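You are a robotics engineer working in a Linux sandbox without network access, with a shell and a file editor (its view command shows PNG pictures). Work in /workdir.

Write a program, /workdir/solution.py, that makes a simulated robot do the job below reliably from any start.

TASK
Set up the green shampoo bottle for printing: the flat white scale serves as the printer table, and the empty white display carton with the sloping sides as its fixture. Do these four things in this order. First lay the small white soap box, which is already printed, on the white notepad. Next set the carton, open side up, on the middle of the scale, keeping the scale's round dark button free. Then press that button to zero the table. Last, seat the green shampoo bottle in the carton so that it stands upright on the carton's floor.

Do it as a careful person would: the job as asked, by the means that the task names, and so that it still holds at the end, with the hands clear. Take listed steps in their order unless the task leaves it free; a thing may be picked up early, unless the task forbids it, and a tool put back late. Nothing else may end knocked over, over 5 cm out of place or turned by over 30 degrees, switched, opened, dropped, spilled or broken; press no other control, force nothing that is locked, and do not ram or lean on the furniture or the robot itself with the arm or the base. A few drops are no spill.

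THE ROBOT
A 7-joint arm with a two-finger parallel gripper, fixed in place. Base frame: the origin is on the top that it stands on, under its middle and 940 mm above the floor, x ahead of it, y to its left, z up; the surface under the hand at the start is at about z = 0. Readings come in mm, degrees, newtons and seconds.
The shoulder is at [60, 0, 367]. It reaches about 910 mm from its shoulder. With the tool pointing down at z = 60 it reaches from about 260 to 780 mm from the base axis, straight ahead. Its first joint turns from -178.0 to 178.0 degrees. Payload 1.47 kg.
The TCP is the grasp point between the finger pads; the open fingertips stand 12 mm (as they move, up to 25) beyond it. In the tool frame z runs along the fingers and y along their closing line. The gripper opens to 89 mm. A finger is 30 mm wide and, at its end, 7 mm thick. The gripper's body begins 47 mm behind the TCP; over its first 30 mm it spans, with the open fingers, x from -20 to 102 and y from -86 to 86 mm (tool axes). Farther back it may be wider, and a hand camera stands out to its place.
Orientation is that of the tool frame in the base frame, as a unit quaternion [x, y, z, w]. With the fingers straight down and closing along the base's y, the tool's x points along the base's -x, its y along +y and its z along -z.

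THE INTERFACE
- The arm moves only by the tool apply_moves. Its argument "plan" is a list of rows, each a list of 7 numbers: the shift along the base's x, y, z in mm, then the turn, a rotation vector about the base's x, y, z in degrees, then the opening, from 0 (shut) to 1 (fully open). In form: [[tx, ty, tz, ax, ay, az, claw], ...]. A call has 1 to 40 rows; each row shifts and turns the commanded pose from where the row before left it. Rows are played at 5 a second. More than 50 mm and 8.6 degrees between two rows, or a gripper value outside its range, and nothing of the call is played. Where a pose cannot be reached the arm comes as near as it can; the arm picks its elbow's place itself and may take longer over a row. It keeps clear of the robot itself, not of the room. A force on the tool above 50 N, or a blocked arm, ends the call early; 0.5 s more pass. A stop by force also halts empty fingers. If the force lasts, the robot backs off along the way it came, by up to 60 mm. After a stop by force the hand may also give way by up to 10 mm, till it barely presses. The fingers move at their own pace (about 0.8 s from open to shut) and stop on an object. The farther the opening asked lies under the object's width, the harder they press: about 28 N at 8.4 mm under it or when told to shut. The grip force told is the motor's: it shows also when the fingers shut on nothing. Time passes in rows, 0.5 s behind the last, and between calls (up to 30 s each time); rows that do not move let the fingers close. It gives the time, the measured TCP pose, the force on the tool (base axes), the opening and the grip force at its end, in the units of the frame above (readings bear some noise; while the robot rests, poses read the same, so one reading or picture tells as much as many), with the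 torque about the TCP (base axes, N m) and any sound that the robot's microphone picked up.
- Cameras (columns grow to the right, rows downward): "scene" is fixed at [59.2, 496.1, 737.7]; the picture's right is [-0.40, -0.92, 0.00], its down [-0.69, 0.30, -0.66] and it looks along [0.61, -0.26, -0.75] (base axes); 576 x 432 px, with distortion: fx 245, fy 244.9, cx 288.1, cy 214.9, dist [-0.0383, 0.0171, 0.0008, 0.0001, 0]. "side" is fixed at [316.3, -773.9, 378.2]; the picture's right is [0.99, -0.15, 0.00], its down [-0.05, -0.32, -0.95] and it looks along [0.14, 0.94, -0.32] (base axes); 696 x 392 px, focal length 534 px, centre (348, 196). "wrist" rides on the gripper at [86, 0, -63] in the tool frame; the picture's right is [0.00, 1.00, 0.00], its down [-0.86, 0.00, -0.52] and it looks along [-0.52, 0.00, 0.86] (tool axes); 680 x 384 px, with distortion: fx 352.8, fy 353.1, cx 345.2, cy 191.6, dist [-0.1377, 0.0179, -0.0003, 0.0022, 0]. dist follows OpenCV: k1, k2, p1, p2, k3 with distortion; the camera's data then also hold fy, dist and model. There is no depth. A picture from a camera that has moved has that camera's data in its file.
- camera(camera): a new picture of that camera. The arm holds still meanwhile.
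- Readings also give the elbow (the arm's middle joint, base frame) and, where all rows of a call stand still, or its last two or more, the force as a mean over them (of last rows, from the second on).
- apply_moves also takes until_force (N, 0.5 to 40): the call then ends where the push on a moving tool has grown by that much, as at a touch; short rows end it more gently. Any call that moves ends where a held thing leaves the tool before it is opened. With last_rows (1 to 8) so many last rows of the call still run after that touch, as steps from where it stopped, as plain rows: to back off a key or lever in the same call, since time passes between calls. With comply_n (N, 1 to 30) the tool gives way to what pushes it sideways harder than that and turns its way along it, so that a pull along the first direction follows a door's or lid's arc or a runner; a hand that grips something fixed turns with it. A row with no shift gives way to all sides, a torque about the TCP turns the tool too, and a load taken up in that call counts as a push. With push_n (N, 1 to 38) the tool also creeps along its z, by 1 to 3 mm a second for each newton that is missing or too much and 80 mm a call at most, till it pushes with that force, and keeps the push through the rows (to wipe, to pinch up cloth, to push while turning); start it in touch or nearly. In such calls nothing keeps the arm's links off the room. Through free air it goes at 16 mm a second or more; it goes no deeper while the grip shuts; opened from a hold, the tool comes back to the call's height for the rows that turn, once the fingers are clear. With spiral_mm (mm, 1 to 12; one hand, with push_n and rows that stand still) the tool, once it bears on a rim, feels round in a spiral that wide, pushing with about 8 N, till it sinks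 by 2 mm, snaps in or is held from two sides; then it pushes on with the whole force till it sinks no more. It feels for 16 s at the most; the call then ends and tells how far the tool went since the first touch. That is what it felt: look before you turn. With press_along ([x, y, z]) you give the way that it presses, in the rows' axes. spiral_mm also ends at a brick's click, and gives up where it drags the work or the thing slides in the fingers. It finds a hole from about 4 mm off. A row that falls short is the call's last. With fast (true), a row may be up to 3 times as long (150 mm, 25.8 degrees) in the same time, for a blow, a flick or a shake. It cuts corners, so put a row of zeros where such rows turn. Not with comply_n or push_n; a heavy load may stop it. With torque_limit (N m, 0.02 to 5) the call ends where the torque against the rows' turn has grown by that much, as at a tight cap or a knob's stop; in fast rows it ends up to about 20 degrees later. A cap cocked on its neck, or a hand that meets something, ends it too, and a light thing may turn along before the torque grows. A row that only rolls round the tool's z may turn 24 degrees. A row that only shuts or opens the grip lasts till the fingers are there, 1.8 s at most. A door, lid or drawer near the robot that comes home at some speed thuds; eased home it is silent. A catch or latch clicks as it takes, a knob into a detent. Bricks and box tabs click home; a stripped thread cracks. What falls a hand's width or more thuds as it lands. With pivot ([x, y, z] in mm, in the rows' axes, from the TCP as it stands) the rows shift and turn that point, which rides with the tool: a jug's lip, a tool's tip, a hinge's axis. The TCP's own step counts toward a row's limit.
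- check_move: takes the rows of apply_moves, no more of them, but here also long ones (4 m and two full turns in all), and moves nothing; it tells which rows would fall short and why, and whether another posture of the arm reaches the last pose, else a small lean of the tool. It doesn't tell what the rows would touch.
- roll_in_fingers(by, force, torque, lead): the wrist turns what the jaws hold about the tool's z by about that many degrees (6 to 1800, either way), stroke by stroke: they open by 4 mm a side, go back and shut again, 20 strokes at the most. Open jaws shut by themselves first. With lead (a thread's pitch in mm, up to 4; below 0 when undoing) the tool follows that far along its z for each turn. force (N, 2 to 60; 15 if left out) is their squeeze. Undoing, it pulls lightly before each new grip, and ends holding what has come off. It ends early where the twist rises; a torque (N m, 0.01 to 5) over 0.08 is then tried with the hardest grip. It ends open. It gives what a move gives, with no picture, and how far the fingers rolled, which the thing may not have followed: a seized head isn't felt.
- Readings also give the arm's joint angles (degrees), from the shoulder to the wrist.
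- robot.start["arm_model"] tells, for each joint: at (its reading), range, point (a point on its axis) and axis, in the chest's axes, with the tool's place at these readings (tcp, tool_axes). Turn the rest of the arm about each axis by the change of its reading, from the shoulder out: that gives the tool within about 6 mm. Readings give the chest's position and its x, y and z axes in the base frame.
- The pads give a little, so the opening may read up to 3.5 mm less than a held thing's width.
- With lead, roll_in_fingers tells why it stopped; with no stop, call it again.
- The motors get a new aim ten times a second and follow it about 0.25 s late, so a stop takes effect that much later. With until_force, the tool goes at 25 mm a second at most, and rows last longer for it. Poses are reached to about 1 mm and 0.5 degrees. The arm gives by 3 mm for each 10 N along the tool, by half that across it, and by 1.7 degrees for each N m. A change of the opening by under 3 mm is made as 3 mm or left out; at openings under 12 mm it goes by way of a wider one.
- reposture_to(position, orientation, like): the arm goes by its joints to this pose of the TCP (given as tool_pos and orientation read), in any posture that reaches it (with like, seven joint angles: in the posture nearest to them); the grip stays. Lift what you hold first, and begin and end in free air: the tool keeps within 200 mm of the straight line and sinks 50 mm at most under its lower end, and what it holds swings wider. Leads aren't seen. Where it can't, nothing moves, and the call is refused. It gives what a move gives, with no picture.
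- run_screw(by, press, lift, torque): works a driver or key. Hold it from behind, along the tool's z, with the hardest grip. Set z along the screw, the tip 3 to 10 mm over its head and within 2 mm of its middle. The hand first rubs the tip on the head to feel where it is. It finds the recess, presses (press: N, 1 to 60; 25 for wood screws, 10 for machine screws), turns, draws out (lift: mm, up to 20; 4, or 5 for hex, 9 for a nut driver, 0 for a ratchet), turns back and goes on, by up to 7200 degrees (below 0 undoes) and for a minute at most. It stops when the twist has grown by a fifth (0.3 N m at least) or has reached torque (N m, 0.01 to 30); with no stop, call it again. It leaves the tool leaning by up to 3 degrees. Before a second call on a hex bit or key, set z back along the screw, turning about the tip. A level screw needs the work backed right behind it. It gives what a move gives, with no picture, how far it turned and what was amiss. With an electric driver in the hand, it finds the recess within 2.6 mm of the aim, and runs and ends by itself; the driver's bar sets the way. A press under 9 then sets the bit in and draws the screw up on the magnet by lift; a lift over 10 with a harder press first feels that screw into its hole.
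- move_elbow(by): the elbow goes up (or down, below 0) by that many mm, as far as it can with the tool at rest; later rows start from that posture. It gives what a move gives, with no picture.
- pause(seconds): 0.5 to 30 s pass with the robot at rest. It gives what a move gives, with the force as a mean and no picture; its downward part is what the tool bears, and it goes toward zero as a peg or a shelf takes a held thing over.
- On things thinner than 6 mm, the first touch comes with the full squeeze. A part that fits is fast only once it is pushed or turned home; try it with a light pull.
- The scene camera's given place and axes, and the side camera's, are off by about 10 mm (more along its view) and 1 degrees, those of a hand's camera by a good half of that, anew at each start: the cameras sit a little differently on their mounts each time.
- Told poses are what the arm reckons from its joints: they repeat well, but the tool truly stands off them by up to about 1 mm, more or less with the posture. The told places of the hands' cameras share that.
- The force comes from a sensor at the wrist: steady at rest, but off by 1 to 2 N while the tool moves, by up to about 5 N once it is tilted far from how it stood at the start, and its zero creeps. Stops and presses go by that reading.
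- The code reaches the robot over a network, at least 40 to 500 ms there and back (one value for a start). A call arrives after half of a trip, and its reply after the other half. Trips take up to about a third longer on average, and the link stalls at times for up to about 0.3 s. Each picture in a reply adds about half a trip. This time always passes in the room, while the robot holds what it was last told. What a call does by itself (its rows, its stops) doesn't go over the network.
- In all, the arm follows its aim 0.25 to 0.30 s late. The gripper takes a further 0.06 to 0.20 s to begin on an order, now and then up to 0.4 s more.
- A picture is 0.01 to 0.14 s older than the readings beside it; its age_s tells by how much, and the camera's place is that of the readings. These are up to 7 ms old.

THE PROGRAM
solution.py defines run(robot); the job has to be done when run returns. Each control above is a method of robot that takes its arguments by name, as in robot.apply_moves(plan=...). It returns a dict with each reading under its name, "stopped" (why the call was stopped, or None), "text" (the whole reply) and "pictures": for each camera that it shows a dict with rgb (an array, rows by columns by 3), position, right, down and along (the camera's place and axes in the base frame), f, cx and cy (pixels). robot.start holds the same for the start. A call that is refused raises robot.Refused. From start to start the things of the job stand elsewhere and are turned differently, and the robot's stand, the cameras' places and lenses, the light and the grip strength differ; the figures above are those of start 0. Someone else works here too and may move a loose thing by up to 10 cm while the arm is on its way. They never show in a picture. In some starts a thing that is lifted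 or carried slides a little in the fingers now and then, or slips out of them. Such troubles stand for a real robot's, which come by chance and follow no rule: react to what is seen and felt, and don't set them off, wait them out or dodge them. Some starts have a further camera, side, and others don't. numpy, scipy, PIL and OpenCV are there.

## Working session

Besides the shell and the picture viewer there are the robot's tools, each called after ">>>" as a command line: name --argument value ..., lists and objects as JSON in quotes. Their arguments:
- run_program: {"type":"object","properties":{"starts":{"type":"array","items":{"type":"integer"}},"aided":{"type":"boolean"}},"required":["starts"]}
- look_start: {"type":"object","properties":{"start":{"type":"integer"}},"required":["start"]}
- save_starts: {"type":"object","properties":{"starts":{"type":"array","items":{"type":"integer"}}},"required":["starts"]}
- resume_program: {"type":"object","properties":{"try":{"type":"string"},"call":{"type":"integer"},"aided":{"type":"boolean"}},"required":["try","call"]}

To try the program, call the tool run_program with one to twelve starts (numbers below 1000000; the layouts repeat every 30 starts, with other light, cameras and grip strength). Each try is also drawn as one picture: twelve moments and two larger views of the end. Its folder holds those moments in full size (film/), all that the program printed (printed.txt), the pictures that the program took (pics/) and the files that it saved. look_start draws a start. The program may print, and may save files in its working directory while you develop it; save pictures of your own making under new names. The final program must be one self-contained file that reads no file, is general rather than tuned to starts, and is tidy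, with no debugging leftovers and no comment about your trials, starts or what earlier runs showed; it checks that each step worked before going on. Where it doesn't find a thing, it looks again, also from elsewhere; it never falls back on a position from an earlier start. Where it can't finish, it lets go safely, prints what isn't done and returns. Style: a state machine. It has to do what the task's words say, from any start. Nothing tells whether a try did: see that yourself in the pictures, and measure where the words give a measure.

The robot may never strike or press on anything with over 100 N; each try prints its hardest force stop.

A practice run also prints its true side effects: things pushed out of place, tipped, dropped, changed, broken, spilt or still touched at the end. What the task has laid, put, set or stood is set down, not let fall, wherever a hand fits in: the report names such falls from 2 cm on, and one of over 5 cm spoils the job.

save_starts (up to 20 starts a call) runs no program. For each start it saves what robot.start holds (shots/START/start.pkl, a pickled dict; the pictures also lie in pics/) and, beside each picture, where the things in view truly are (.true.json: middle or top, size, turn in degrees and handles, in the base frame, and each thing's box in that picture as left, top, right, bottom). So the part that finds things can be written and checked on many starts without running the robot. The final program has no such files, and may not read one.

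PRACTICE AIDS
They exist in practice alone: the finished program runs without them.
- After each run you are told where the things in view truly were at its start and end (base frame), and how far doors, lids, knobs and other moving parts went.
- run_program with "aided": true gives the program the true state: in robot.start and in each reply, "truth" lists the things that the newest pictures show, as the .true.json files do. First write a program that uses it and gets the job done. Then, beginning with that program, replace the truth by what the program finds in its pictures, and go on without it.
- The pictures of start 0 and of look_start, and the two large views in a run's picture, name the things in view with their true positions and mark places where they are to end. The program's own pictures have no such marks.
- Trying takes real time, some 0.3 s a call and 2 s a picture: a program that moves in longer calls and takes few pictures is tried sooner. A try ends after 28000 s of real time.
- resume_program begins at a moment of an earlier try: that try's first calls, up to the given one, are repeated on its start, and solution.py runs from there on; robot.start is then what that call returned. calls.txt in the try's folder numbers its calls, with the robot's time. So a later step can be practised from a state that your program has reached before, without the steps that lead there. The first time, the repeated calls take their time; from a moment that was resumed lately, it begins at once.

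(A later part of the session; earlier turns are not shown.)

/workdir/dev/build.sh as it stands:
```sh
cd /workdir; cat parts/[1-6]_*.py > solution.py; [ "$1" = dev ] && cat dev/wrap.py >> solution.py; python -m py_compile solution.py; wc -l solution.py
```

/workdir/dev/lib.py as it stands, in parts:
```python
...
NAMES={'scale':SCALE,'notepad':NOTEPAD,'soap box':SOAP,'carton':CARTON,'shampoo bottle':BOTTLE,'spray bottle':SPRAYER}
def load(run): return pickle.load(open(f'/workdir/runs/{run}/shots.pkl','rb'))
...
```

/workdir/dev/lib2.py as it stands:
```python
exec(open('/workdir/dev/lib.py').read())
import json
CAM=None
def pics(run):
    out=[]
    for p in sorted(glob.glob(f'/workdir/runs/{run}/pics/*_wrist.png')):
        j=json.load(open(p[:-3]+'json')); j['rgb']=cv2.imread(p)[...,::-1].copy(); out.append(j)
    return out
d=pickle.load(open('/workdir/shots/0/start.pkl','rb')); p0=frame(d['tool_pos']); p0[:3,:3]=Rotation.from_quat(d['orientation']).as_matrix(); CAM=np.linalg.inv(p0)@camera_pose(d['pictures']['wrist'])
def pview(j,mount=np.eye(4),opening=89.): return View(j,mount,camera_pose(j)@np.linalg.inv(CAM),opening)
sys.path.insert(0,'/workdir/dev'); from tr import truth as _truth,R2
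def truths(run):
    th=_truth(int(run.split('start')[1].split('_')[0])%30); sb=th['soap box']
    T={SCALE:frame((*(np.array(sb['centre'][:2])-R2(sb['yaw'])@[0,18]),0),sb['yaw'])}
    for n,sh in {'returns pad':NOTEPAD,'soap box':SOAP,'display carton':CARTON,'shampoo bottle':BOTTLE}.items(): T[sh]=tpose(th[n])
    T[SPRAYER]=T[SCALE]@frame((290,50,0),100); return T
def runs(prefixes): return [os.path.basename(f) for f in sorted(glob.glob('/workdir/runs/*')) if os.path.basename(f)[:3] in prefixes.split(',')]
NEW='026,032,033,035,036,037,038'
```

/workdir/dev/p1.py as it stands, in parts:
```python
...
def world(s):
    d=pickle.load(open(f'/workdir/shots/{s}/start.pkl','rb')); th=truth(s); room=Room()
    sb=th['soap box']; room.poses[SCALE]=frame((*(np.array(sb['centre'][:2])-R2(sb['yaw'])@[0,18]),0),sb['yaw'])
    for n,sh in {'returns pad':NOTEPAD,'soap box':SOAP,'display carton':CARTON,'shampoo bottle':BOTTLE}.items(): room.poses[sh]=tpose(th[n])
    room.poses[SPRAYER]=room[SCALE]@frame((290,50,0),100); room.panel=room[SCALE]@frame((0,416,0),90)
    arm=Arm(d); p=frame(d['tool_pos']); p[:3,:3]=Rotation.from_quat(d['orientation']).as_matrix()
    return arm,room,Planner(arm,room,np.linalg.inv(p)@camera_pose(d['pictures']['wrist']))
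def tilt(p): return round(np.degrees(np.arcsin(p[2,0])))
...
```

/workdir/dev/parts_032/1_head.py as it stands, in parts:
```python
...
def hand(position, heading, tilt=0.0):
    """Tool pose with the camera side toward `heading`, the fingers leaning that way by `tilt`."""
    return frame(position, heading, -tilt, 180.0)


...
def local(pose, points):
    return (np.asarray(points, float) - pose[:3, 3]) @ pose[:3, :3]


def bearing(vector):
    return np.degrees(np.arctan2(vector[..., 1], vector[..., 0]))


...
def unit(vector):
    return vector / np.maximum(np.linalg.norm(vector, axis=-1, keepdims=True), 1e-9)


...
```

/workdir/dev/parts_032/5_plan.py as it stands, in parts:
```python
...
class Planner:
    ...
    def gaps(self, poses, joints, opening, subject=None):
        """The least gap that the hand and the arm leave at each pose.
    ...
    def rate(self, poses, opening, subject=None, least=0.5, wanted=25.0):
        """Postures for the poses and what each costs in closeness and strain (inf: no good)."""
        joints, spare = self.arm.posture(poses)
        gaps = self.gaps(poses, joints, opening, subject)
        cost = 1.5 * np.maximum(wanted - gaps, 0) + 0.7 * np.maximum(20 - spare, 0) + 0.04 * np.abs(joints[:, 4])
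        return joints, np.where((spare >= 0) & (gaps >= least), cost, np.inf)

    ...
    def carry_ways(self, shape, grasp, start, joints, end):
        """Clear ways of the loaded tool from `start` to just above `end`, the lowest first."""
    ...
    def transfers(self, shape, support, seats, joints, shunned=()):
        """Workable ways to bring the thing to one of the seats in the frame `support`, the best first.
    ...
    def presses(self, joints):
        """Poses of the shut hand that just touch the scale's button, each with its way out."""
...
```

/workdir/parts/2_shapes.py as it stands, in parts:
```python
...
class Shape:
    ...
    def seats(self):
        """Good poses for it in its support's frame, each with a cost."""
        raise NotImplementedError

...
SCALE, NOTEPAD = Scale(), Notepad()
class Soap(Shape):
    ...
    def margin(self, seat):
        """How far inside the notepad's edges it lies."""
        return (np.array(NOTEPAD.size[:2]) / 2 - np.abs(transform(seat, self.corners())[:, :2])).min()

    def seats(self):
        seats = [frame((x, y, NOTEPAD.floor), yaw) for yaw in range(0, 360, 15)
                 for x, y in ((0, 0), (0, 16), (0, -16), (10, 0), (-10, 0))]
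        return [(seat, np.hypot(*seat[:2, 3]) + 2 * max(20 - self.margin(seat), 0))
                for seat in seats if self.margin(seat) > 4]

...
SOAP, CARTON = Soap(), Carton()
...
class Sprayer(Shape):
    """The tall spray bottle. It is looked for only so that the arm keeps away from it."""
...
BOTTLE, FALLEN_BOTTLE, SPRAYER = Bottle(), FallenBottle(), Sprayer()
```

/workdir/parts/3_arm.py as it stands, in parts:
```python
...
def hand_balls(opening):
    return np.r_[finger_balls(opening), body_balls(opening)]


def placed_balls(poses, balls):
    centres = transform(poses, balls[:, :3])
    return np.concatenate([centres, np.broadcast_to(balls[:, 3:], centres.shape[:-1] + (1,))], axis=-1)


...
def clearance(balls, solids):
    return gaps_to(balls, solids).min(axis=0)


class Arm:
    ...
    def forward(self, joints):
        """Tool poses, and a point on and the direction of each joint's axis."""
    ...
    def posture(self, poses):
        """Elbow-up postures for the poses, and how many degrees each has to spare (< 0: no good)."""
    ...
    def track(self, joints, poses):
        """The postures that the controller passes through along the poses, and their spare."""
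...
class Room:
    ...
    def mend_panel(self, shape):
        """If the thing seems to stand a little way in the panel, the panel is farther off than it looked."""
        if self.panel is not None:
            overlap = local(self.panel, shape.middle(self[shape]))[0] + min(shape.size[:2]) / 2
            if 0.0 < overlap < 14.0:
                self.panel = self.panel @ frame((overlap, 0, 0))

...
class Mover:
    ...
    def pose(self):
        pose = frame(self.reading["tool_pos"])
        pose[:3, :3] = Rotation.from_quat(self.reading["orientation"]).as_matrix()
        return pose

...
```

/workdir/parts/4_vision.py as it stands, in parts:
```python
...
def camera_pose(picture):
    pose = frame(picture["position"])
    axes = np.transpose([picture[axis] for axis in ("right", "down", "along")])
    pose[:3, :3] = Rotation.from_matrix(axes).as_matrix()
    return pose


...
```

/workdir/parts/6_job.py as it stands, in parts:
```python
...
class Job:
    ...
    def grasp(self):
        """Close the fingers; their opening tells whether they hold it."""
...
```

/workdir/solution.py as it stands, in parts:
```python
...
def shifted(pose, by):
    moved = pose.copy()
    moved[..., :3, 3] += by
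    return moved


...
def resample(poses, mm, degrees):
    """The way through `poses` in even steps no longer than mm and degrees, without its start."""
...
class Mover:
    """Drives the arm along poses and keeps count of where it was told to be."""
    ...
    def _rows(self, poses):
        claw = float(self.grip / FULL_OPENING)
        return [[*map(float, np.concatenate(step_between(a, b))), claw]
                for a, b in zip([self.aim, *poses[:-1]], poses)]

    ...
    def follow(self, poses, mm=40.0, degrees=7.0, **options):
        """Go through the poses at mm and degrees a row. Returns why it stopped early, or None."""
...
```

```bash
cd /workdir && cat > dev/h5.py <<'E'
exec(open('/workdir/dev/p1.py').read().split('if __name__')[0])
for s,k in ((9,1),(22,1)):
    arm,room,pl=world(s); q=arm.posture(hand((450,0,400),0,20)[None])[0][0]
    ps,room.panel=pickle.load(open(f'/workdir/dev/fail_{s}_{k}_sham.pkl','rb')); room.poses={NAMES[n]:p for n,p in ps.items()}
    sh=BOTTLE; here=room[sh]; print(s,'bottle in sprayer frame',local(room[SPRAYER],here[:3,3]),'base',local(room[SPRAYER],arm.base))
    for w in (14,8,4,0):
        Sprayer.wariness=w
        grasps=[g for g in sh.grasps() if clearance(placed_balls(g.pose,hand_balls(g.opening)),sh.solids)>=4.]
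        starts=here@np.array([g.pose for g in grasps]); J,c=pl.rate(starts,58.,sh); j,sp=arm.posture(starts); g=pl.gaps(starts,j,58.,sh)
        ok=np.flatnonzero(sp>=0); best=ok[np.argsort(-g[ok])[:4]]
        t=time.time(); tr=next(pl.transfers(sh,room[CARTON],sh.seats(),q),None)
        print(' ',w,'ok',np.isfinite(c).sum(),[(round(bearing(starts[i][:3,0])),tilt(grasps[i].pose),float(round(g[i],1)),round(sp[i])) for i in best], tr and (round(bearing(tr.grasp.pose[:3,0])),tilt(tr.grasp.pose)),round(time.time()-t))
    Sprayer.wariness=14
E
python dev/h5.py
```

```text
9 bottle in sprayer frame [-92.19 -34.21   0.  ] base [  -6.31 -791.33    0.  ]
  14 ok 38 [(-41, 70, 19.9, 33), (-41, 60, 18.3, 34), (-48, 70, 17.1, 18), (-48, 60, 16.0, 20)] None 70
  8 ok 54 [(-41, 70, 25.9, 33), (-41, 60, 24.3, 34), (-48, 70, 23.1, 18), (-48, 60, 22.0, 20)] (60, 60) 22
  4 ok 62 [(-41, 70, 29.9, 33), (-41, 60, 28.3, 34), (-48, 70, 27.1, 18), (-48, 60, 26.0, 20)] (60, 60) 3
  0 ok 75 [(-41, 70, 33.9, 33), (-41, 60, 32.3, 34), (-48, 70, 31.1, 18), (-48, 60, 30.0, 20)] (60, 60) 2
22 bottle in sprayer frame [-79.87  54.61   0.  ] base [ 122.34 -677.83    0.  ]
  14 ok 0 [(-82, 70, -18.7, 25), (-89, 60, -18.8, 5), (-89, 60, -19.0, 6), (-89, 45, -20.0, 7)] None 0
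  8 ok 0 [(-82, 70, -12.7, 25), (-89, 60, -12.8, 5), (-89, 60, -13.0, 6), (-89, 45, -14.0, 7)] None 0
  4 ok 0 [(-82, 70, -8.7, 25), (-89, 60, -8.8, 5), (-89, 60, -9.0, 6), (-89, 45, -10.0, 7)] None 0
  0 ok 0 [(-82, 70, -4.7, 25), (-89, 60, -4.8, 5), (-89, 60, -5.0, 6), (-89, 45, -6.0, 7)] None 0
```

```bash
cd /workdir && bash dev/build.sh && cp solution.py dev/solution_046.py && awk 'length>120' solution.py | wc -l; diff solution.py dev/solution_045.py; python - <<'E'
import random
random.seed(99)
print([(30*random.randrange(1000,33000)+l,l) for l in (26,26,7,25,6,13,23,18,1,4,11,14,3,8,16,21,29)])
E
```

```text
1765 solution.py
0
192,193c192,193
< def pinch(spot, heading, tilt, width, opening, cost=0.0, bite=15.0):
<     """A grasp whose finger pads lie over `spot`, `bite` from their tips, and reach down as far as it."""
---
> def pinch(spot, heading, tilt, width, opening, cost=0.0):
>     """A grasp whose finger pads lie over `spot` and reach down as far as it."""
197c197
<     pads = (tip_length(width) - bite) * pose[:3, 2] * (1, 1, 0)
---
>     pads = (tip_length(width) - 15.0) * pose[:3, 2] * (1, 1, 0)
386,390c386,387
<         """By the cap; the short bite is for when there is no room behind it."""
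<         kinds = [(tilt, 10.0 * (tilt < 0), 15.0) for tilt in (0, 15, 30, 45, 60, 70, -15, -30, -45)]
<         kinds += [(tilt, 12.0, 9.0) for tilt in (45, 60, 70)]
<         return [pinch((0, 0, 151), heading, tilt, 24.0, 58.0, cost, bite)
<                 for heading in np.arange(0, 360, 7.5) for tilt, cost, bite in kinds]
---
>         return [pinch((0, 0, 151), heading, tilt, 24.0, 58.0, 10.0 * (tilt < 0))
>                 for heading in np.arange(0, 360, 7.5) for tilt in (0, 15, 30, 45, 60, 70, -15, -30, -45)]
613,619d609
<     def mend_panel(self, shape):
<         """If the thing seems to stand a little way in the panel, the panel is farther off than it looked."""
<         if self.panel is not None:
<             overlap = local(self.panel, shape.middle(self[shape]))[0] + min(shape.size[:2]) / 2
<             if 0.0 < overlap < 14.0:
<                 self.panel = self.panel @ frame((overlap, 0, 0))
< 
1121,1122c1111
<             guesses = [guess @ frame(yaw=turn) for guess in filter(self.on_counter, guesses) for turn in (0, 180)]
<             if not any(self.align(views, guess) for guess in guesses):
---
>             if not any(self.align(views, guess) for guess in filter(self.on_counter, guesses)):
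1660d1648
<                 self.room.mend_panel(shape)
[(427136, 26), (404306, 26), (226687, 7), (619285, 25), (205746, 6), (256363, 13), (274223, 23), (160998, 18), (776971, 1), (115114, 4), (276881, 11), (746654, 14), (406563, 3), (551798, 8), (702706, 16), (718611, 21), (559499, 29)]
```

>>> run_program --starts '[636146,345555,300440,211792]'

```text
start 636146: the program ran to its end; ended at 349 s after 195 calls; force stops 0; side effects: none; picture: runs/046_start636146/film.png
truly, at the start (base frame, mm): soap box middle [500.0, 148.0, 35.0], turned 0.0 degrees; returns pad middle [288.0, -92.0, 3.0], turned -13.0 degrees; display carton middle [321.0, 432.0, 48.0], turned 172.0 degrees; kitchen scale pan top [500.0, 148.0, 18.0], turned 0.0 degrees; kitchen scale tare button middle [555.0, 44.0, 19.0], slid to -0.0 (shut 0.0, open 2.0); shampoo bottle middle [603.0, 523.0, 91.0], turned 176.0 degrees; kitchen scale middle [500.0, 130.0, 9.0], turned 0.0 degrees; sponge middle [695.0, 95.0, 16.0]; spray bottle trigger middle [796.0, 144.0, 225.0], turned to -0.0 degrees (shut 0.0, open 20.0); spray bottle middle [790.0, 180.0, 135.0], turned 100.0 degrees
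truly, at the end (base frame, mm): soap box middle [288.0, -93.0, 23.0], turned -102.0 degrees; returns pad middle [288.0, -92.0, 3.0], turned -13.0 degrees; display carton middle [500.0, 147.0, 65.0], turned 90.0 degrees; kitchen scale pan top [500.0, 148.0, 18.0], turned 0.0 degrees; kitchen scale tare button middle [555.0, 44.0, 19.0], slid to -0.0 (shut 0.0, open 2.0); shampoo bottle middle [502.0, 148.0, 112.0], turned -154.0 degrees; display carton top [500.0, 147.0, 21.0], turned 90.0 degrees
truly, parts that move: kitchen scale tare button slides from 0 (shut) to 2 (open) mm: -0 at the start, -0 to 1.5 on the way, -0 at the end; spray bottle trigger turns from 0 (shut) to 20 (open) degrees: -0 at the start, -0 to -0 on the way, -0 at the end
CARRY: no way to carry the shampoo bottle
Done.

start 345555: the program ran to its end; ended at 527 s after 267 calls; force stops 0; side effects: none; picture: runs/046_start345555/film.png
truly, at the start (base frame, mm): soap box middle [248.0, -200.0, 35.0], turned -90.0 degrees; returns pad middle [199.0, 122.0, 3.0], turned 69.0 degrees; display carton middle [490.0, -273.0, 48.0], turned -26.0 degrees; kitchen scale pan top [248.0, -200.0, 18.0], turned -90.0 degrees; kitchen scale tare button middle [144.0, -255.0, 19.0], slid to -0.0 (shut 0.0, open 2.0); shampoo bottle middle [546.0, -517.0, 91.0], turned 85.0 degrees; display carton top [490.0, -273.0, 3.0], turned -26.0 degrees; spray bottle trigger middle [244.0, -496.0, 225.0], turned to -0.0 degrees (shut 0.0, open 20.0); kitchen scale middle [230.0, -200.0, 9.0], turned -90.0 degrees; spray bottle middle [280.0, -490.0, 135.0], turned 10.0 degrees; sponge middle [195.0, -395.0, 16.0]
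truly, at the end (base frame, mm): soap box middle [197.0, 121.0, 23.0], turned 159.0 degrees; returns pad middle [199.0, 122.0, 3.0], turned 69.0 degrees; display carton middle [249.0, -200.0, 65.0], turned 0.0 degrees; kitchen scale pan top [248.0, -200.0, 18.0], turned -90.0 degrees; kitchen scale tare button middle [144.0, -255.0, 19.0], slid to -0.0 (shut 0.0, open 2.0); shampoo bottle middle [248.0, -204.0, 112.0], turned 11.0 degrees; display carton top [249.0, -200.0, 21.0], turned 0.0 degrees
truly, parts that move: kitchen scale tare button slides from 0 (shut) to 2 (open) mm: -0 at the start, -0 to 1.7 on the way, -0 at the end; spray bottle trigger turns from 0 (shut) to 20 (open) degrees: -0 at the start, -0 to -0 on the way, -0 at the end; barcode scanner trigger turns from 0 (shut) to 12 (open) degrees: -0 at the start, -0 to -0 on the way, -0 at the end
CARRY: stopped in row 23: the arm was blocked (arm near the robot's body); the commanded pose is now the measured one
CARRY: stopped in row 23: the arm was blocked (arm near the robot's body); the commanded pose is now the measured one
CARRY: stopped in row 25: the arm was blocked (arm near the robot's body); the commanded pose is now the measured one
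Done.

start 300440: the program ran to its end; ended at 329 s after 183 calls; force stops 0; side effects: none; picture: runs/046_start300440/film.png
truly, at the start (base frame, mm): soap box middle [550.0, 98.0, 35.0], turned 0.0 degrees; returns pad middle [257.0, 89.0, 3.0], turned -113.0 degrees; display carton middle [577.0, 327.0, 48.0], turned -24.0 degrees; kitchen scale pan top [550.0, 98.0, 18.0], turned 0.0 degrees; kitchen scale tare button middle [605.0, -6.0, 19.0], slid to -0.0 (shut 0.0, open 2.0); shampoo bottle middle [790.0, 431.0, 91.0], turned 154.0 degrees; display carton top [577.0, 327.0, 3.0], turned -24.0 degrees; kitchen scale middle [550.0, 80.0, 9.0], turned 0.0 degrees; spray bottle trigger middle [846.0, 94.0, 225.0], turned to -0.0 degrees (shut 0.0, open 20.0); sponge middle [745.0, 45.0, 16.0]; spray bottle middle [840.0, 130.0, 135.0], turned 100.0 degrees
truly, at the end (base frame, mm): soap box middle [256.0, 86.0, 23.0], turned -23.0 degrees; returns pad middle [257.0, 89.0, 3.0], turned -113.0 degrees; display carton middle [547.0, 96.0, 65.0], turned 90.0 degrees; kitchen scale pan top [550.0, 98.0, 18.0], turned 0.0 degrees; kitchen scale tare button middle [605.0, -6.0, 19.0], slid to -0.0 (shut 0.0, open 2.0); shampoo bottle middle [547.0, 95.0, 112.0], turned -145.0 degrees; display carton top [547.0, 96.0, 21.0], turned 90.0 degrees
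truly, parts that move: kitchen scale tare button slides from 0 (shut) to 2 (open) mm: -0 at the start, -0 to 1.5 on the way, -0 at the end; spray bottle trigger turns from 0 (shut) to 20 (open) degrees: -0 at the start, -0 to -0 on the way, -0 at the end; barcode scanner trigger turns from 0 (shut) to 12 (open) degrees: -0 at the start, -0 to -0 on the way, -0 at the end
APPROACH: the soap box has been moved
Done.

start 211792: the program ran to its end; ended at 353 s after 190 calls; force stops 0; side effects: none; picture: runs/046_start211792/film.png
truly, at the start (base frame, mm): soap box middle [458.0, -107.0, 35.0], turned -45.0 degrees; returns pad middle [208.0, 154.0, 3.0], turned -148.0 degrees; display carton middle [690.0, 67.0, 48.0], turned -147.0 degrees; kitchen scale pan top [458.0, -107.0, 18.0], turned -45.0 degrees; kitchen scale tare button middle [424.0, -220.0, 19.0], slid to -0.0 (shut 0.0, open 2.0); shampoo bottle middle [754.0, -175.0, 91.0], turned 143.0 degrees; display carton top [690.0, 67.0, 3.0], turned -147.0 degrees; kitchen scale middle [446.0, -120.0, 9.0], turned -45.0 degrees; spray bottle trigger middle [665.0, -320.0, 225.0], turned to -0.0 degrees (shut 0.0, open 20.0); sponge middle [559.0, -283.0, 16.0]; spray bottle middle [686.0, -290.0, 135.0], turned 55.0 degrees
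truly, at the end (base frame, mm): soap box middle [207.0, 155.0, 23.0], turned 32.0 degrees; returns pad middle [208.0, 154.0, 3.0], turned -148.0 degrees; display carton middle [455.0, -108.0, 65.0], turned 45.0 degrees; kitchen scale pan top [458.0, -107.0, 18.0], turned -45.0 degrees; kitchen scale tare button middle [424.0, -220.0, 19.0], slid to -0.0 (shut 0.0, open 2.0); shampoo bottle middle [455.0, -106.0, 112.0], turned 177.0 degrees; display carton top [455.0, -108.0, 21.0], turned 45.0 degrees; spray bottle trigger middle [665.0, -320.0, 225.0], turned to -0.0 degrees (shut 0.0, open 20.0)
truly, parts that move: kitchen scale tare button slides from 0 (shut) to 2 (open) mm: -0 at the start, -0 to 1.6 on the way, -0 at the end; spray bottle trigger turns from 0 (shut) to 20 (open) degrees: -0 at the start, -0 to -0 on the way, -0 at the end; barcode scanner trigger turns from 0 (shut) to 12 (open) degrees: -0 at the start, -0 to -0 on the way, -0 at the end
CARRY: stopped in row 8: the held thing left the tool; the commanded pose is now the measured one
Done.
```

View /workdir/runs/046_start345555/film.png

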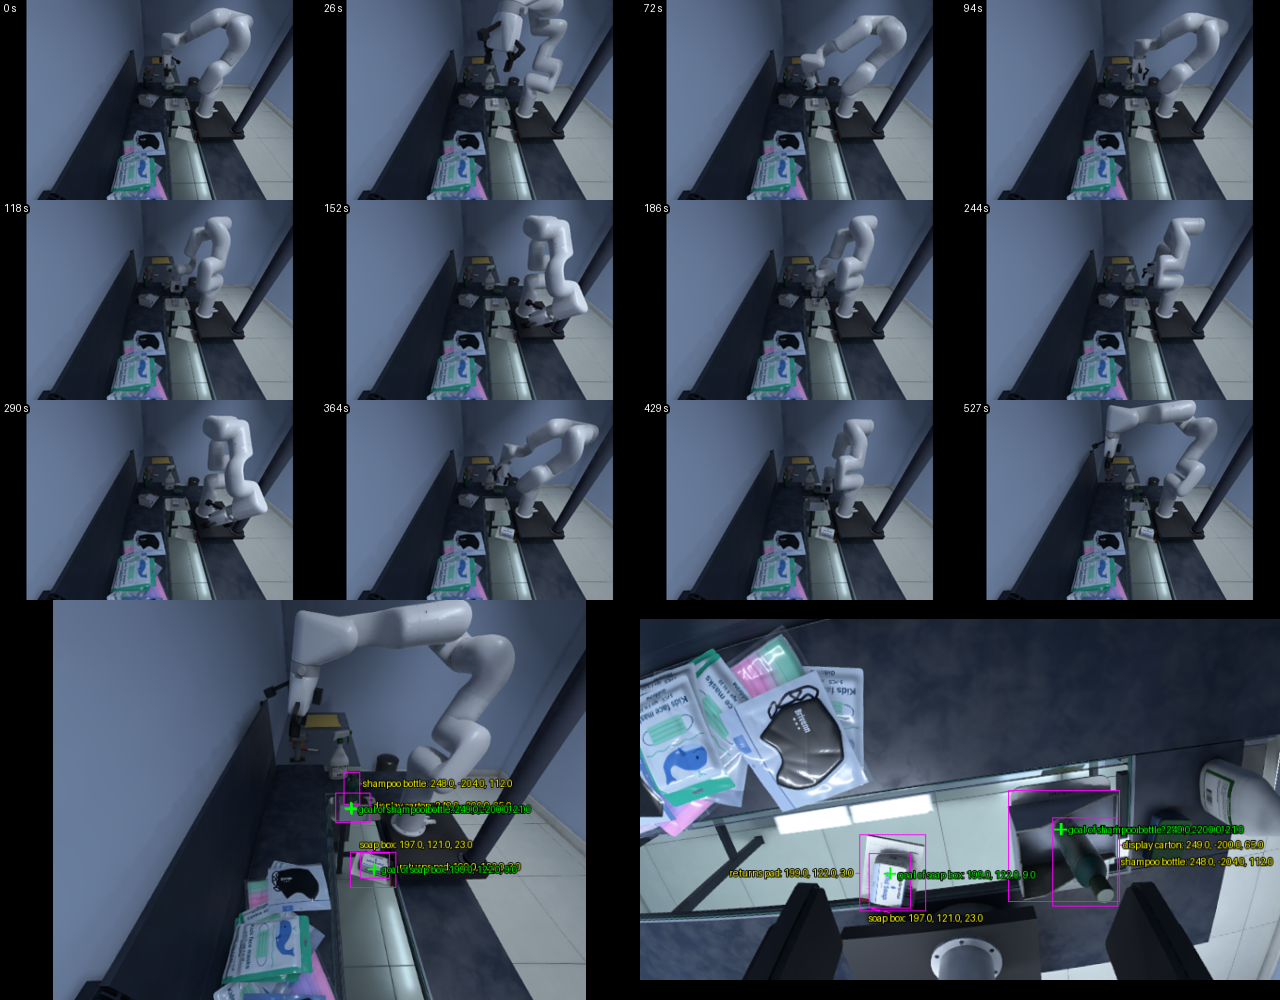

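```bash
cd /workdir && awk '{print $1,$2,$4}' runs/046_start345555/calls.txt | sed -n 50,165p | tr '\n' ';'; echo; python - <<'E'
exec(open('/workdir/dev/lib2.py').read())
run='046_start345555'; P=pics(run); names=[os.path.basename(p) for p in sorted(glob.glob(f'/workdir/runs/{run}/pics/*_wrist.png'))]
for n,j in list(zip(names,P))[11:48]:
    t=camera_pose(j)@np.linalg.inv(CAM); print(n,t[:3,3].round(),'head',round(bearing(t[:3,1])+90),'tilt',round(np.degrees(np.arcsin(t[2,0]))))
E
```

```text
50 88.3 check_move;51 91.5 apply_moves;52 93.6 reposture_to;53 93.7 camera;54 94.7 check_move;55 97.3 apply_moves;56 98.7 reposture_to;57 98.8 camera;58 107.7 check_move;59 112.9 apply_moves;60 113.0 camera;61 117.7 apply_moves;62 117.8 camera;63 121.6 apply_moves;64 123.2 apply_moves;65 125.0 check_move;66 126.4 apply_moves;67 131.5 apply_moves;68 136.6 apply_moves;69 138.0 apply_moves;70 140.4 apply_moves;71 141.8 apply_moves;72 144.1 apply_moves;73 144.7 check_move;74 149.4 apply_moves;75 151.2 reposture_to;76 151.3 camera;77 152.2 check_move;78 154.3 apply_moves;79 155.9 reposture_to;80 156.0 camera;81 157.0 check_move;82 161.1 apply_moves;83 161.2 camera;84 162.2 check_move;85 164.3 apply_moves;86 165.7 reposture_to;87 165.8 camera;88 172.4 check_move;89 179.4 apply_moves;90 181.3 reposture_to;91 181.4 camera;92 186.2 apply_moves;93 186.3 camera;94 189.9 apply_moves;95 191.8 apply_moves;96 194.1 check_move;97 195.5 apply_moves;98 200.7 apply_moves;99 206.0 apply_moves;100 207.4 apply_moves;101 209.8 apply_moves;102 211.2 apply_moves;103 213.6 apply_moves;104 214.2 check_move;105 217.0 apply_moves;106 217.1 camera;107 218.0 check_move;108 220.5 apply_moves;109 222.0 reposture_to;110 222.1 camera;111 223.2 check_move;112 226.5 apply_moves;113 228.5 reposture_to;114 228.6 camera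;115 230.0 check_move;116 232.6 apply_moves;117 234.0 reposture_to;118 234.1 camera;119 244.0 check_move;120 249.2 apply_moves;121 249.4 camera;122 254.3 apply_moves;123 254.5 camera;124 258.4 apply_moves;125 260.4 apply_moves;126 262.3 check_move;127 263.8 apply_moves;128 269.7 apply_moves;129 275.3 apply_moves;130 276.8 apply_moves;131 279.1 apply_moves;132 280.6 apply_moves;133 282.9 apply_moves;134 283.4 check_move;135 288.1 apply_moves;136 290.0 reposture_to;137 290.1 camera;138 291.1 check_move;139 293.1 apply_moves;140 294.8 reposture_to;141 294.9 camera;142 295.9 check_move;143 300.0 apply_moves;144 300.1 camera;145 301.1 check_move;146 303.2 apply_moves;147 304.6 reposture_to;148 304.7 camera;149 310.6 check_move;150 317.5 apply_moves;151 318.9 reposture_to;152 319.0 camera;153 323.8 apply_moves;154 323.9 camera;155 327.8 apply_moves;156 329.7 apply_moves;157 331.6 check_move;158 331.8 check_move;159 333.3 apply_moves;160 339.8 apply_moves;161 339.9 camera;162 342.6 apply_moves;163 345.0 apply_moves;164 346.5 apply_moves;165 348.9 apply_moves;
045_wrist.png [ 267. -226.  247.] head -30 tilt 0
049_wrist.png [ 303. -126.  228.] head 45 tilt -15
053_wrist.png [248.  33. 223.] head 120 tilt 36
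058_wrist.png [185. 165. 242.] head 105 tilt 0
064_wrist.png [ 247. -207.  278.] head 90 tilt 12
069_wrist.png [ 143. -305.  229.] head 45 tilt 48
073_wrist.png [ 247. -243.  166.] head -90 tilt -15
076_wrist.png [ 247. -208.   97.] head -90 tilt -15
093_wrist.png [124. 193. 223.] head -45 tilt 36
098_wrist.png [238.  96. 242.] head -30 tilt 0
102_wrist.png [ 248. -199.  278.] head 225 tilt 12
106_wrist.png [317. -76. 229.] head 240 tilt 48
111_wrist.png [ 244. -195.  173.] head 90 tilt -15
114_wrist.png [ 244. -196.   96.] head 90 tilt -15
129_wrist.png [270.  47. 223.] head 135 tilt 36
133_wrist.png [186. 165. 242.] head 105 tilt 0
138_wrist.png [ 247. -207.  278.] head 90 tilt 12
142_wrist.png [ 142. -306.  229.] head 45 tilt 48
146_wrist.png [ 246. -245.  165.] head -90 tilt -15
148_wrist.png [ 246. -210.   96.] head -90 tilt -15
165_wrist.png [124. 192. 223.] head -45 tilt 36
169_wrist.png [238.  95. 242.] head -30 tilt 0
172_wrist.png [ 248. -201.  278.] head 225 tilt 12
176_wrist.png [316. -78. 229.] head 240 tilt 48
181_wrist.png [ 276. -165.  160.] head 90 tilt -30
183_wrist.png [ 242. -190.   96.] head 90 tilt -30
191_wrist.png [200. 120.  76.] head -21 tilt -30
200_wrist.png [243. 119. 262.] head 0 tilt 0
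203_wrist.png [249. 211. 242.] head 60 tilt -15
208_wrist.png [ 225. -205.  252.] head 45 tilt 12
212_wrist.png [ 103. -275.  204.] head 30 tilt 48
215_wrist.png [ 400. -329.  268.] head 30 tilt 36
219_wrist.png [ 490. -231.  287.] head 90 tilt 0
223_wrist.png [ 498. -311.  171.] head 64 tilt 15
225_wrist.png [ 550. -288.  120.] head 64 tilt 15
231_wrist.png [ 307. -179.  124.] head 90 tilt 15
239_wrist.png [ 248. -206.  308.] head 75 tilt 12
```

```bash
cd /workdir && grep -rh "robot's body\|near the robot" runs/*/printed.txt runs/*/dev.txt 2>/dev/null | cut -c1-220 | sort | uniq -c | sort -rn | head; grep -rl "robot's body" runs/*/printed.txt runs/*/dev.txt; cat parts/[1-6]_*.py | sed '/^def run(robot)/,$d' > solution.py; cat >> solution.py <<'E'
def run(robot):
    s = robot.start
    print({k: s.get(k) for k in ("time", "tool_pos", "orientation", "opening", "joint angles", "elbow", "stopped")})
    print(s["text"][:900])
    m = Mover(robot); m.grip = 0.0
    p = m.pose
    for d in ((0, 5, 0), (0, 20, 0), (-10, 20, 0), (-20, 0, 0), (-40, 0, 0), (-60, 0, 0), (0,0,-25)):
        print(d, robot.check_move(plan=m._rows([shifted(p, d)]))["text"])
    goal = shifted(p, np.r_[np.array([199, 122]) - p[:2, 3], 0])
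    print("goal", robot.check_move(plan=m._rows(list(resample([p, goal], 10, 5))))["text"])
    r = m.follow([goal], mm=5); print(r, m.pose[:3, 3], m.joints, m.reading["text"][:600])
E
```

```text
      3 CARRY: stopped in row 23: the arm was blocked (arm near the robot's body); the commanded pose is now the measured one
      1 CARRY: stopped in row 25: the arm was blocked (arm near the robot's body); the commanded pose is now the measured one
      1 210 90 ["would fall short: row 3 (row 3: the arm would meet the robot's body; short by 104.0 mm and 0.0 degrees; no clear posture reaches the last pose from he", "would fall short: row 3 (row 3: the arm would meet the ro
      1 210 60 ["would fall short: row 3 (row 3: the arm would meet the robot's body; short by 49.0 mm and 0.0 degrees; no clear posture reaches the last pose from her", "would fall short: row 3 (row 3: the arm would meet the ro
      1  137.5 !! SETBACK Setback stopped in row 23: the arm was blocked (arm near the robot's body); the commanded pose is now the measured one
      1  137.5    stop: stopped in row 23: the arm was blocked (arm near the robot's body); the commanded pose is now the measured one dz 0.2 F [-0.3, 0.0, -1.4] open 61.2
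runs/004_start0/printed.txt
runs/010_start15/printed.txt
runs/046_start345555/printed.txt
runs/010_start15/dev.txt
```

>>> resume_program --try "046_start345555" --call 67

```text
start 345555: the program ran to its end; ended at 134 s after 9 calls; force stops 0; side effects: soap is still touched; picture: runs/047_start345555/film.png
truly, at the start (base frame, mm): soap box middle [248.0, -200.0, 35.0], turned -90.0 degrees; returns pad middle [199.0, 122.0, 3.0], turned 69.0 degrees; display carton middle [490.0, -273.0, 48.0], turned -26.0 degrees; kitchen scale pan top [248.0, -200.0, 18.0], turned -90.0 degrees; kitchen scale tare button middle [144.0, -255.0, 19.0], slid to -0.0 (shut 0.0, open 2.0); shampoo bottle middle [546.0, -517.0, 91.0], turned 85.0 degrees; display carton top [490.0, -273.0, 3.0], turned -26.0 degrees; spray bottle trigger middle [244.0, -496.0, 225.0], turned to -0.0 degrees (shut 0.0, open 20.0); kitchen scale middle [230.0, -200.0, 9.0], turned -90.0 degrees; spray bottle middle [280.0, -490.0, 135.0], turned 10.0 degrees; sponge middle [195.0, -395.0, 16.0]
truly, at the end (base frame, mm): soap box middle [213.0, 96.0, 60.0], turned -6.0 degrees; returns pad middle [199.0, 122.0, 3.0], turned 69.0 degrees; display carton middle [490.0, -273.0, 48.0], turned -26.0 degrees; kitchen scale pan top [248.0, -200.0, 18.0], turned -90.0 degrees; kitchen scale tare button middle [144.0, -255.0, 19.0], slid to -0.0 (shut 0.0, open 2.0); shampoo bottle middle [546.0, -517.0, 91.0], turned 85.0 degrees; display carton top [490.0, -273.0, 3.0], turned -26.0 degrees; black cloth mask pack middle [466.0, 208.0, 27.0], turned 9.0 degrees; kids mask pack middle [487.0, 172.0, 6.0], turned 76.0 degrees; kitchen scale middle [230.0, -200.0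, 9.0], turned -90.0 degrees; pink and green mask pack middle [510.0, 205.0, 22.0], turned 106.0 degrees; kids mask pack middle [532.0, 352.0, 45.0], turned 26.0 degrees; black cloth mask pack middle [503.0, 386.0, 31.0], turned 58.0 degrees; kids mask pack middle [512.0, 399.0, 67.0], turned 97.0 degrees
truly, parts that move: kitchen scale tare button slides from 0 (shut) to 2 (open) mm: -0 at the start, -0 to -0 on the way, -0 at the end; spray bottle trigger turns from 0 (shut) to 20 (open) degrees: -0 at the start, -0 to -0 on the way, -0 at the end
{'time': 131.5, 'tool_pos': [221.1, 84.8, 74.4], 'orientation': [0.99, -0.053, -0.131, -0.005], 'opening': 61.3, 'joint angles': [-18.4, -1.8, 45.1, 173.5, 24.5, 22.4, 8.9], 'elbow': [98.4, 27.0, 661.1], 'stopped': "stopped in row 23: the arm was blocked (arm near the robot's body); the commanded pose is now the measured one"}
time: 131.5
tool_pos: [221.1, 84.8, 74.4]
orientation: [0.99, -0.053, -0.131, -0.005]
wrist_force: [-0.5, 0.5, -1.3]
ft_torque: [-0.08, -0.06, 0.01]
opening: 61.3
gripper_force: 27.5
joint angles: [-18.4, -1.8, 45.1, 173.5, 24.5, 22.4, 8.9]
elbow: [98.4, 27.0, 661.1]
joints allow a turn about the tool's z of: [0.0, -180.0]
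chest position: [-0.0, 0.0, 366.8]
chest axes: [[1.0, 0.0, 0.0], [0.0, 1.0, 0.0], [0.0, 0.0, 1.0]]
stops so far: 1
stopped in row 23: the arm was blocked (arm near the robot's body); the commanded pose is now the measured one
(0, 5, 0) every row is in reach
(0, 20, 0) every row is in reach
(-10, 20, 0) every row is in reach
(-20, 0, 0) every row is in reach
(-40, 0, 0) every row is in reach
(-60, 0, 0) every row is in reach
(0, 0, -25) every row is in reach
goal every row is in reach
stopped in row 5: the arm was blocked (arm near the robot's body); the commanded pose is now the measured one [214.7  95.4  74.2] [-16.   -2.   46.6 173.7  27.7  22.3   9.7] time: 133.9
tool_pos: [214.7, 95.4, 74.2]
orientation: [0.99, -0.054, -0.13, -0.005]
wrist_force: [-0.5, 0.3, -1.2]
ft_torque: [-0.06, -0.07, 0.01]
opening: 61.3
gripper_force: 26.9
joint angles: [-16.0, -2.0, 46.6, 173.7, 27.7, 22.3, 9.7]
elbow: [95.0, 30.0, 661.0]
joints allow a turn about the tool's z of: [10.0, -180.0]
chest position: [-0.0, 0.0, 366.8]
chest axes: [[1.0, 0.0, 0.0], [0.0, 1.0, 0.0], [0.0, 0.0, 1.0]]
stops so far: 2
stopped in row 5: the arm was blocked (arm near the robot's body); the commanded pose is now the measured one
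```

```bash
cd /workdir && bash dev/build.sh && cmp solution.py dev/solution_046.py && echo restored
```

```text
1765 solution.py
restored
```

```bash
cd /workdir && grep -B8 -A3 "robot's body" runs/010_start15/dev.txt | cut -c1-200 | head -30; cat > dev/p6.py <<'E'
exec(open('/workdir/dev/p1.py').read().split('if __name__')[0])
from multiprocessing import Pool
def one(a):
    s,seed=a; rng=np.random.default_rng(1000*s+seed); arm,room,pl=world(s); q=arm.posture(hand((450,0,400),0,20)[None])[0][0]; o=f'{s:2d}/{seed}'
    for sh in list(room.poses): room.poses[sh]=shifted(room[sh],np.r_[rng.normal(0,1.5,2),0])
    for sh in (SOAP,CARTON,BOTTLE):
        room.mend_panel(sh)
        t0=time.time(); seats=sh.seats()
        if sh is CARTON: seats=[(st,c+15*(room[SCALE]@st)[:3,1]@unit(room[BOTTLE][:3,3]-room[SCALE][:3,3])) for st,c in seats]
        tr=next(pl.transfers(sh,room[sh.support],seats,q),None)
        if tr is None: o+=f' | {sh} NONE'; room.poses[sh]=room[sh.support]@seats[0][0]; continue
        st,en=room[sh]@tr.grasp.pose,room[sh.support]@tr.seat@tr.grasp.pose; (a,b),sp=arm.posture(np.array([st,en]))
        w=next(pl.carry_ways(sh,tr.grasp,st,a,en)); J,_=arm.track(a,resample([st,*w,en],20,5)); k=np.argmax(J[:,3])
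        _,pts,ax=arm.forward(J); d=np.linalg.norm(pts[:,5]-pts[:,1],axis=1)
        o+=f' | {sh.name[:4]} {time.time()-t0:.0f}s t{tilt(tr.grasp.pose):3d} J4 {J[k,3]:.0f} J3 {J[k,2]:3.0f} d{d.min():.0f}'
        if sh is SOAP: o+=f' m{SOAP.margin(tr.seat):.0f}'
        room.poses[sh]=room[sh.support]@tr.seat
        if sh is CARTON:
            pr=next(pl.presses(q),None); o+=' press '+('NONE' if pr is None else f'{tilt(pr[0])} J4 {arm.posture(pr[0][None])[0][0,3]:.0f}')
    return o
if __name__=='__main__':
    arm=world(0)[0]; J=np.array([[-18.4,-1.8,45.1,173.5,24.5,22.4,8.9]]); _,pts,ax=arm.forward(J); print(arm.limits.T,pts[0].round(),np.linalg.norm(pts[0,5]-pts[0,1]))
    with Pool(2) as p:
        for l in p.imap(one,[(s,k) for k in eval(sys.argv[1]) for s in eval(sys.argv[2]) if s!=10]): print(l,flush=True)
E
export OMP_NUM_THREADS=1; time python dev/p6.py "[0]" "range(30)"
```

```text
 106.7    find soap box #15 n2 True m 0.71 cov 0.80 at [ 247 -199   18] err [-1  1  0] 0
 106.7 APPROACH soap box
 120.6    find soap box #16 n1 True m 0.61 cov 0.84 at [ 248 -196   18] err [0 4 0] 0
 123.0    find soap box #17 n1 True m 0.56 cov 0.84 at [ 248 -196   18] err [0 4 0] 0
 126.8 GRASP soap box
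 129.0    grip 0.0 -> 61.2
 129.0 CARRY soap box
 129.0    way [43, 43, 43, 43, 43, 25, 25, 34, 34, 34, 34] grasp [ 1.  0. 31.] tilt -15 J [-60.  16.   9. 157.  21.  21.  19.]
 137.5    stop: stopped in row 23: the arm was blocked (arm near the robot's body); the commanded pose is now the measured one dz 0.2 F [-0.3, 0.0, -1.4] open 61.2
 137.5 !! SETBACK Setback stopped in row 23: the arm was blocked (arm near the robot's body); the commanded pose is now the measured one
 137.5 RECOVER soap box
 146.5    stop: touch dz 24.6 F [-0.5, -0.3, 0.3] open 61.2
 148.0    grip 86.0 -> 86.5
[[-175. -116. -175.   -3. -175.  -95. -175.]
 [ 175.  118.  175.  181.  175.  178.  175.]] [[ 60.   0. 367.]
 [ 60.   0. 367.]
 [ 51.   3. 660.]
 [ 98.  27. 661.]
 [211.  75. 332.]
 [211.  75. 332.]
 [260.  81. 219.]] 172.62990839998523
 0/0 | soap 2s t-15 J4 167 J3  21 d205 m21 | cart 5s t  0 J4 132 J3  12 d377 press 0 J4 115 | sham 5s t 30 J4 92 J3  -5 d536
 1/0 | soap 2s t-15 J4 173 J3  20 d177 m21 | cart 3s t  0 J4 140 J3  -8 d341 press 0 J4 126 | sham 4s t 45 J4 97 J3  -2 d520
 2/0 | soap 2s t-15 J4 160 J3   7 d241 m21 | cart 4s t  0 J4 139 J3   9 d347 press 0 J4 132 | sham 4s t  0 J4 138 J3 -12 d352
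 3/0 | soap 2s t-15 J4 161 J3  10 d239 m21 | cart 3s t-15 J4 142 J3  -8 d332 press 0 J4 132 | sham 5s t 45 J4 112 J3 -14 d464
 4/0 | soap 1s t-15 J4 169 J3  30 d198 m21 | cart 2s t  0 J4 127 J3 -14 d400 press 0 J4 115 | sham 4s t 30 J4 114 J3 -13 d455
 5/0 | soap 10s t-15 J4 172 J3  31 d182 m6 | cart 2s t-15 J4 156 J3 -14 d261 press 0 J4 148 | sham 4s t  0 J4 150 J3  13 d292
 6/0 | soap 4s t-15 J4 161 J3   4 d237 m6 | cart 2s t-30 J4 154 J3  -5 d275 press -12 J4 166 | sham 4s t-30 J4 157 J3  -8 d258
 7/0 | soap 2s t-15 J4 155 J3   6 d269 m21 | cart 4s t  0 J4 138 J3  -6 d349 press 0 J4 128 | sham 3s t  0 J4 129 J3 -15 d393
 8/0 | soap 1s t-15 J4 150 J3 -15 d294 m21 | cart 3s t  0 J4 132 J3  -1 d377 press 0 J4 110 | sham 3s t 45 J4 85 J3  -6 d558
 9/0 | soap 2s t-15 J4 158 J3 -16 d252 m21 | cart 2s t  0 J4 135 J3  -3 d363 press 0 J4 110 | sham 4s t 15 J4 130 J3 -18 d388
11/0 | soap 1s t-15 J4 161 J3 -17 d239 m21 | cart 2s t-15 J4 133 J3 -11 d375 press 0 J4 121 | sham 4s t 30 J4 121 J3   5 d426
12/0 | soap 2s t-15 J4 153 J3  10 d277 m21 | cart 6s t-15 J4 139 J3 -25 d346 press 0 J4 130 | sham 5s t  0 J4 134 J3   3 d369
13/0 | soap 1s t-15 J4 163 J3   8 d230 m6 | cart 3s t-15 J4 150 J3  15 d295 press 0 J4 140 | sham 5s t 45 J4 114 J3  -6 d455
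14/0 | soap 2s t-15 J4 170 J3  -7 d189 m21 | cart 3s t-15 J4 143 J3   5 d327 press 0 J4 131 | sham 5s t 30 J4 120 J3 -12 d430
15/0 | soap 10s t-15 J4 177 J3  31 d154 m11 | cart 4s t-15 J4 153 J3   0 d276 press -12 J4 159 | sham 5s t 15 J4 158 J3  -5 d255
16/0 | soap 3s t-15 J4 168 J3 -12 d202 m21 | cart 3s t-15 J4 127 J3 -11 d400 press 0 J4 117 | sham 5s t 45 J4 94 J3  -5 d528
17/0 | soap 2s t-15 J4 141 J3 -14 d337 m21 | cart 8s t  0 J4 143 J3 -38 d330 press 0 J4 70 | sham 6s t  0 J4 90 J3  -1 d542
18/0 | soap 2s t-15 J4 167 J3  18 d204 m6 | cart 4s t  0 J4 132 J3  -8 d381 press 0 J4 119 | sham 4s t 15 J4 133 J3  17 d375
19/0 | soap 2s t-15 J4 170 J3  23 d191 m21 | cart 3s t  0 J4 136 J3 -12 d362 press 0 J4 126 | sham 5s t 15 J4 138 J3  17 d350
20/0 | soap 2s t-15 J4 167 J3  10 d207 m21 | cart 3s t  0 J4 132 J3  23 d381 press 0 J4 109 | sham 4s t 45 J4 102 J3   7 d501
21/0 | soap 2s t-15 J4 165 J3 -13 d215 m21 | cart 4s t  0 J4 136 J3  37 d363 press 0 J4 126 | sham 5s t 30 J4 116 J3 -11 d449
22/0 | soap 2s t-15 J4 166 J3  27 d209 m6 | cart 4s t-15 J4 138 J3  -9 d349 press 0 J4 137 | sham 6s t 45 J4 106 J3  -1 d487
23/0 | soap 2s t-15 J4 157 J3  10 d258 m21 | cart 4s t  0 J4 124 J3 -21 d414 press 0 J4 116 | sham 5s t 15 J4 130 J3  13 d387
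24/0 | soap 2s t-15 J4 167 J3 -17 d207 m21 | cart 3s t  0 J4 137 J3  33 d357 press 0 J4 121 | sham 5s t 30 J4 121 J3  10 d426
25/0 | soap 2s t-15 J4 156 J3  15 d264 m21 | cart 4s t-15 J4 135 J3 -27 d367 press 0 J4 127 | sham 5s t 30 J4 115 J3 -11 d452
26/0 | soap 2s t-15 J4 163 J3 -11 d226 m21 | cart 3s t-15 J4 124 J3  -1 d416 press 0 J4 121 | sham 4s t 60 J4 95 J3 -12 d527
27/0 | soap 2s t-15 J4 166 J3   0 d211 m21 | cart 6s t-30 J4 146 J3   2 d314 press 0 J4 131 | sham 5s t  0 J4 140 J3 -11 d341
28/0 | soap 4s t-15 J4 167 J3  27 d206 m6 | cart 5s t  0 J4 119 J3  34 d438 press 0 J4 115 | sham 5s t 15 J4 130 J3 -17 d390
29/0 | soap 2s t-15 J4 151 J3  12 d290 m21 | cart 4s t-15 J4 135 J3  -8 d364 press 0 J4 128 | sham 5s t 15 J4 138 J3 -11 d353
real	2m44.871s
user	5m7.062s
sys	0m0.364s
```

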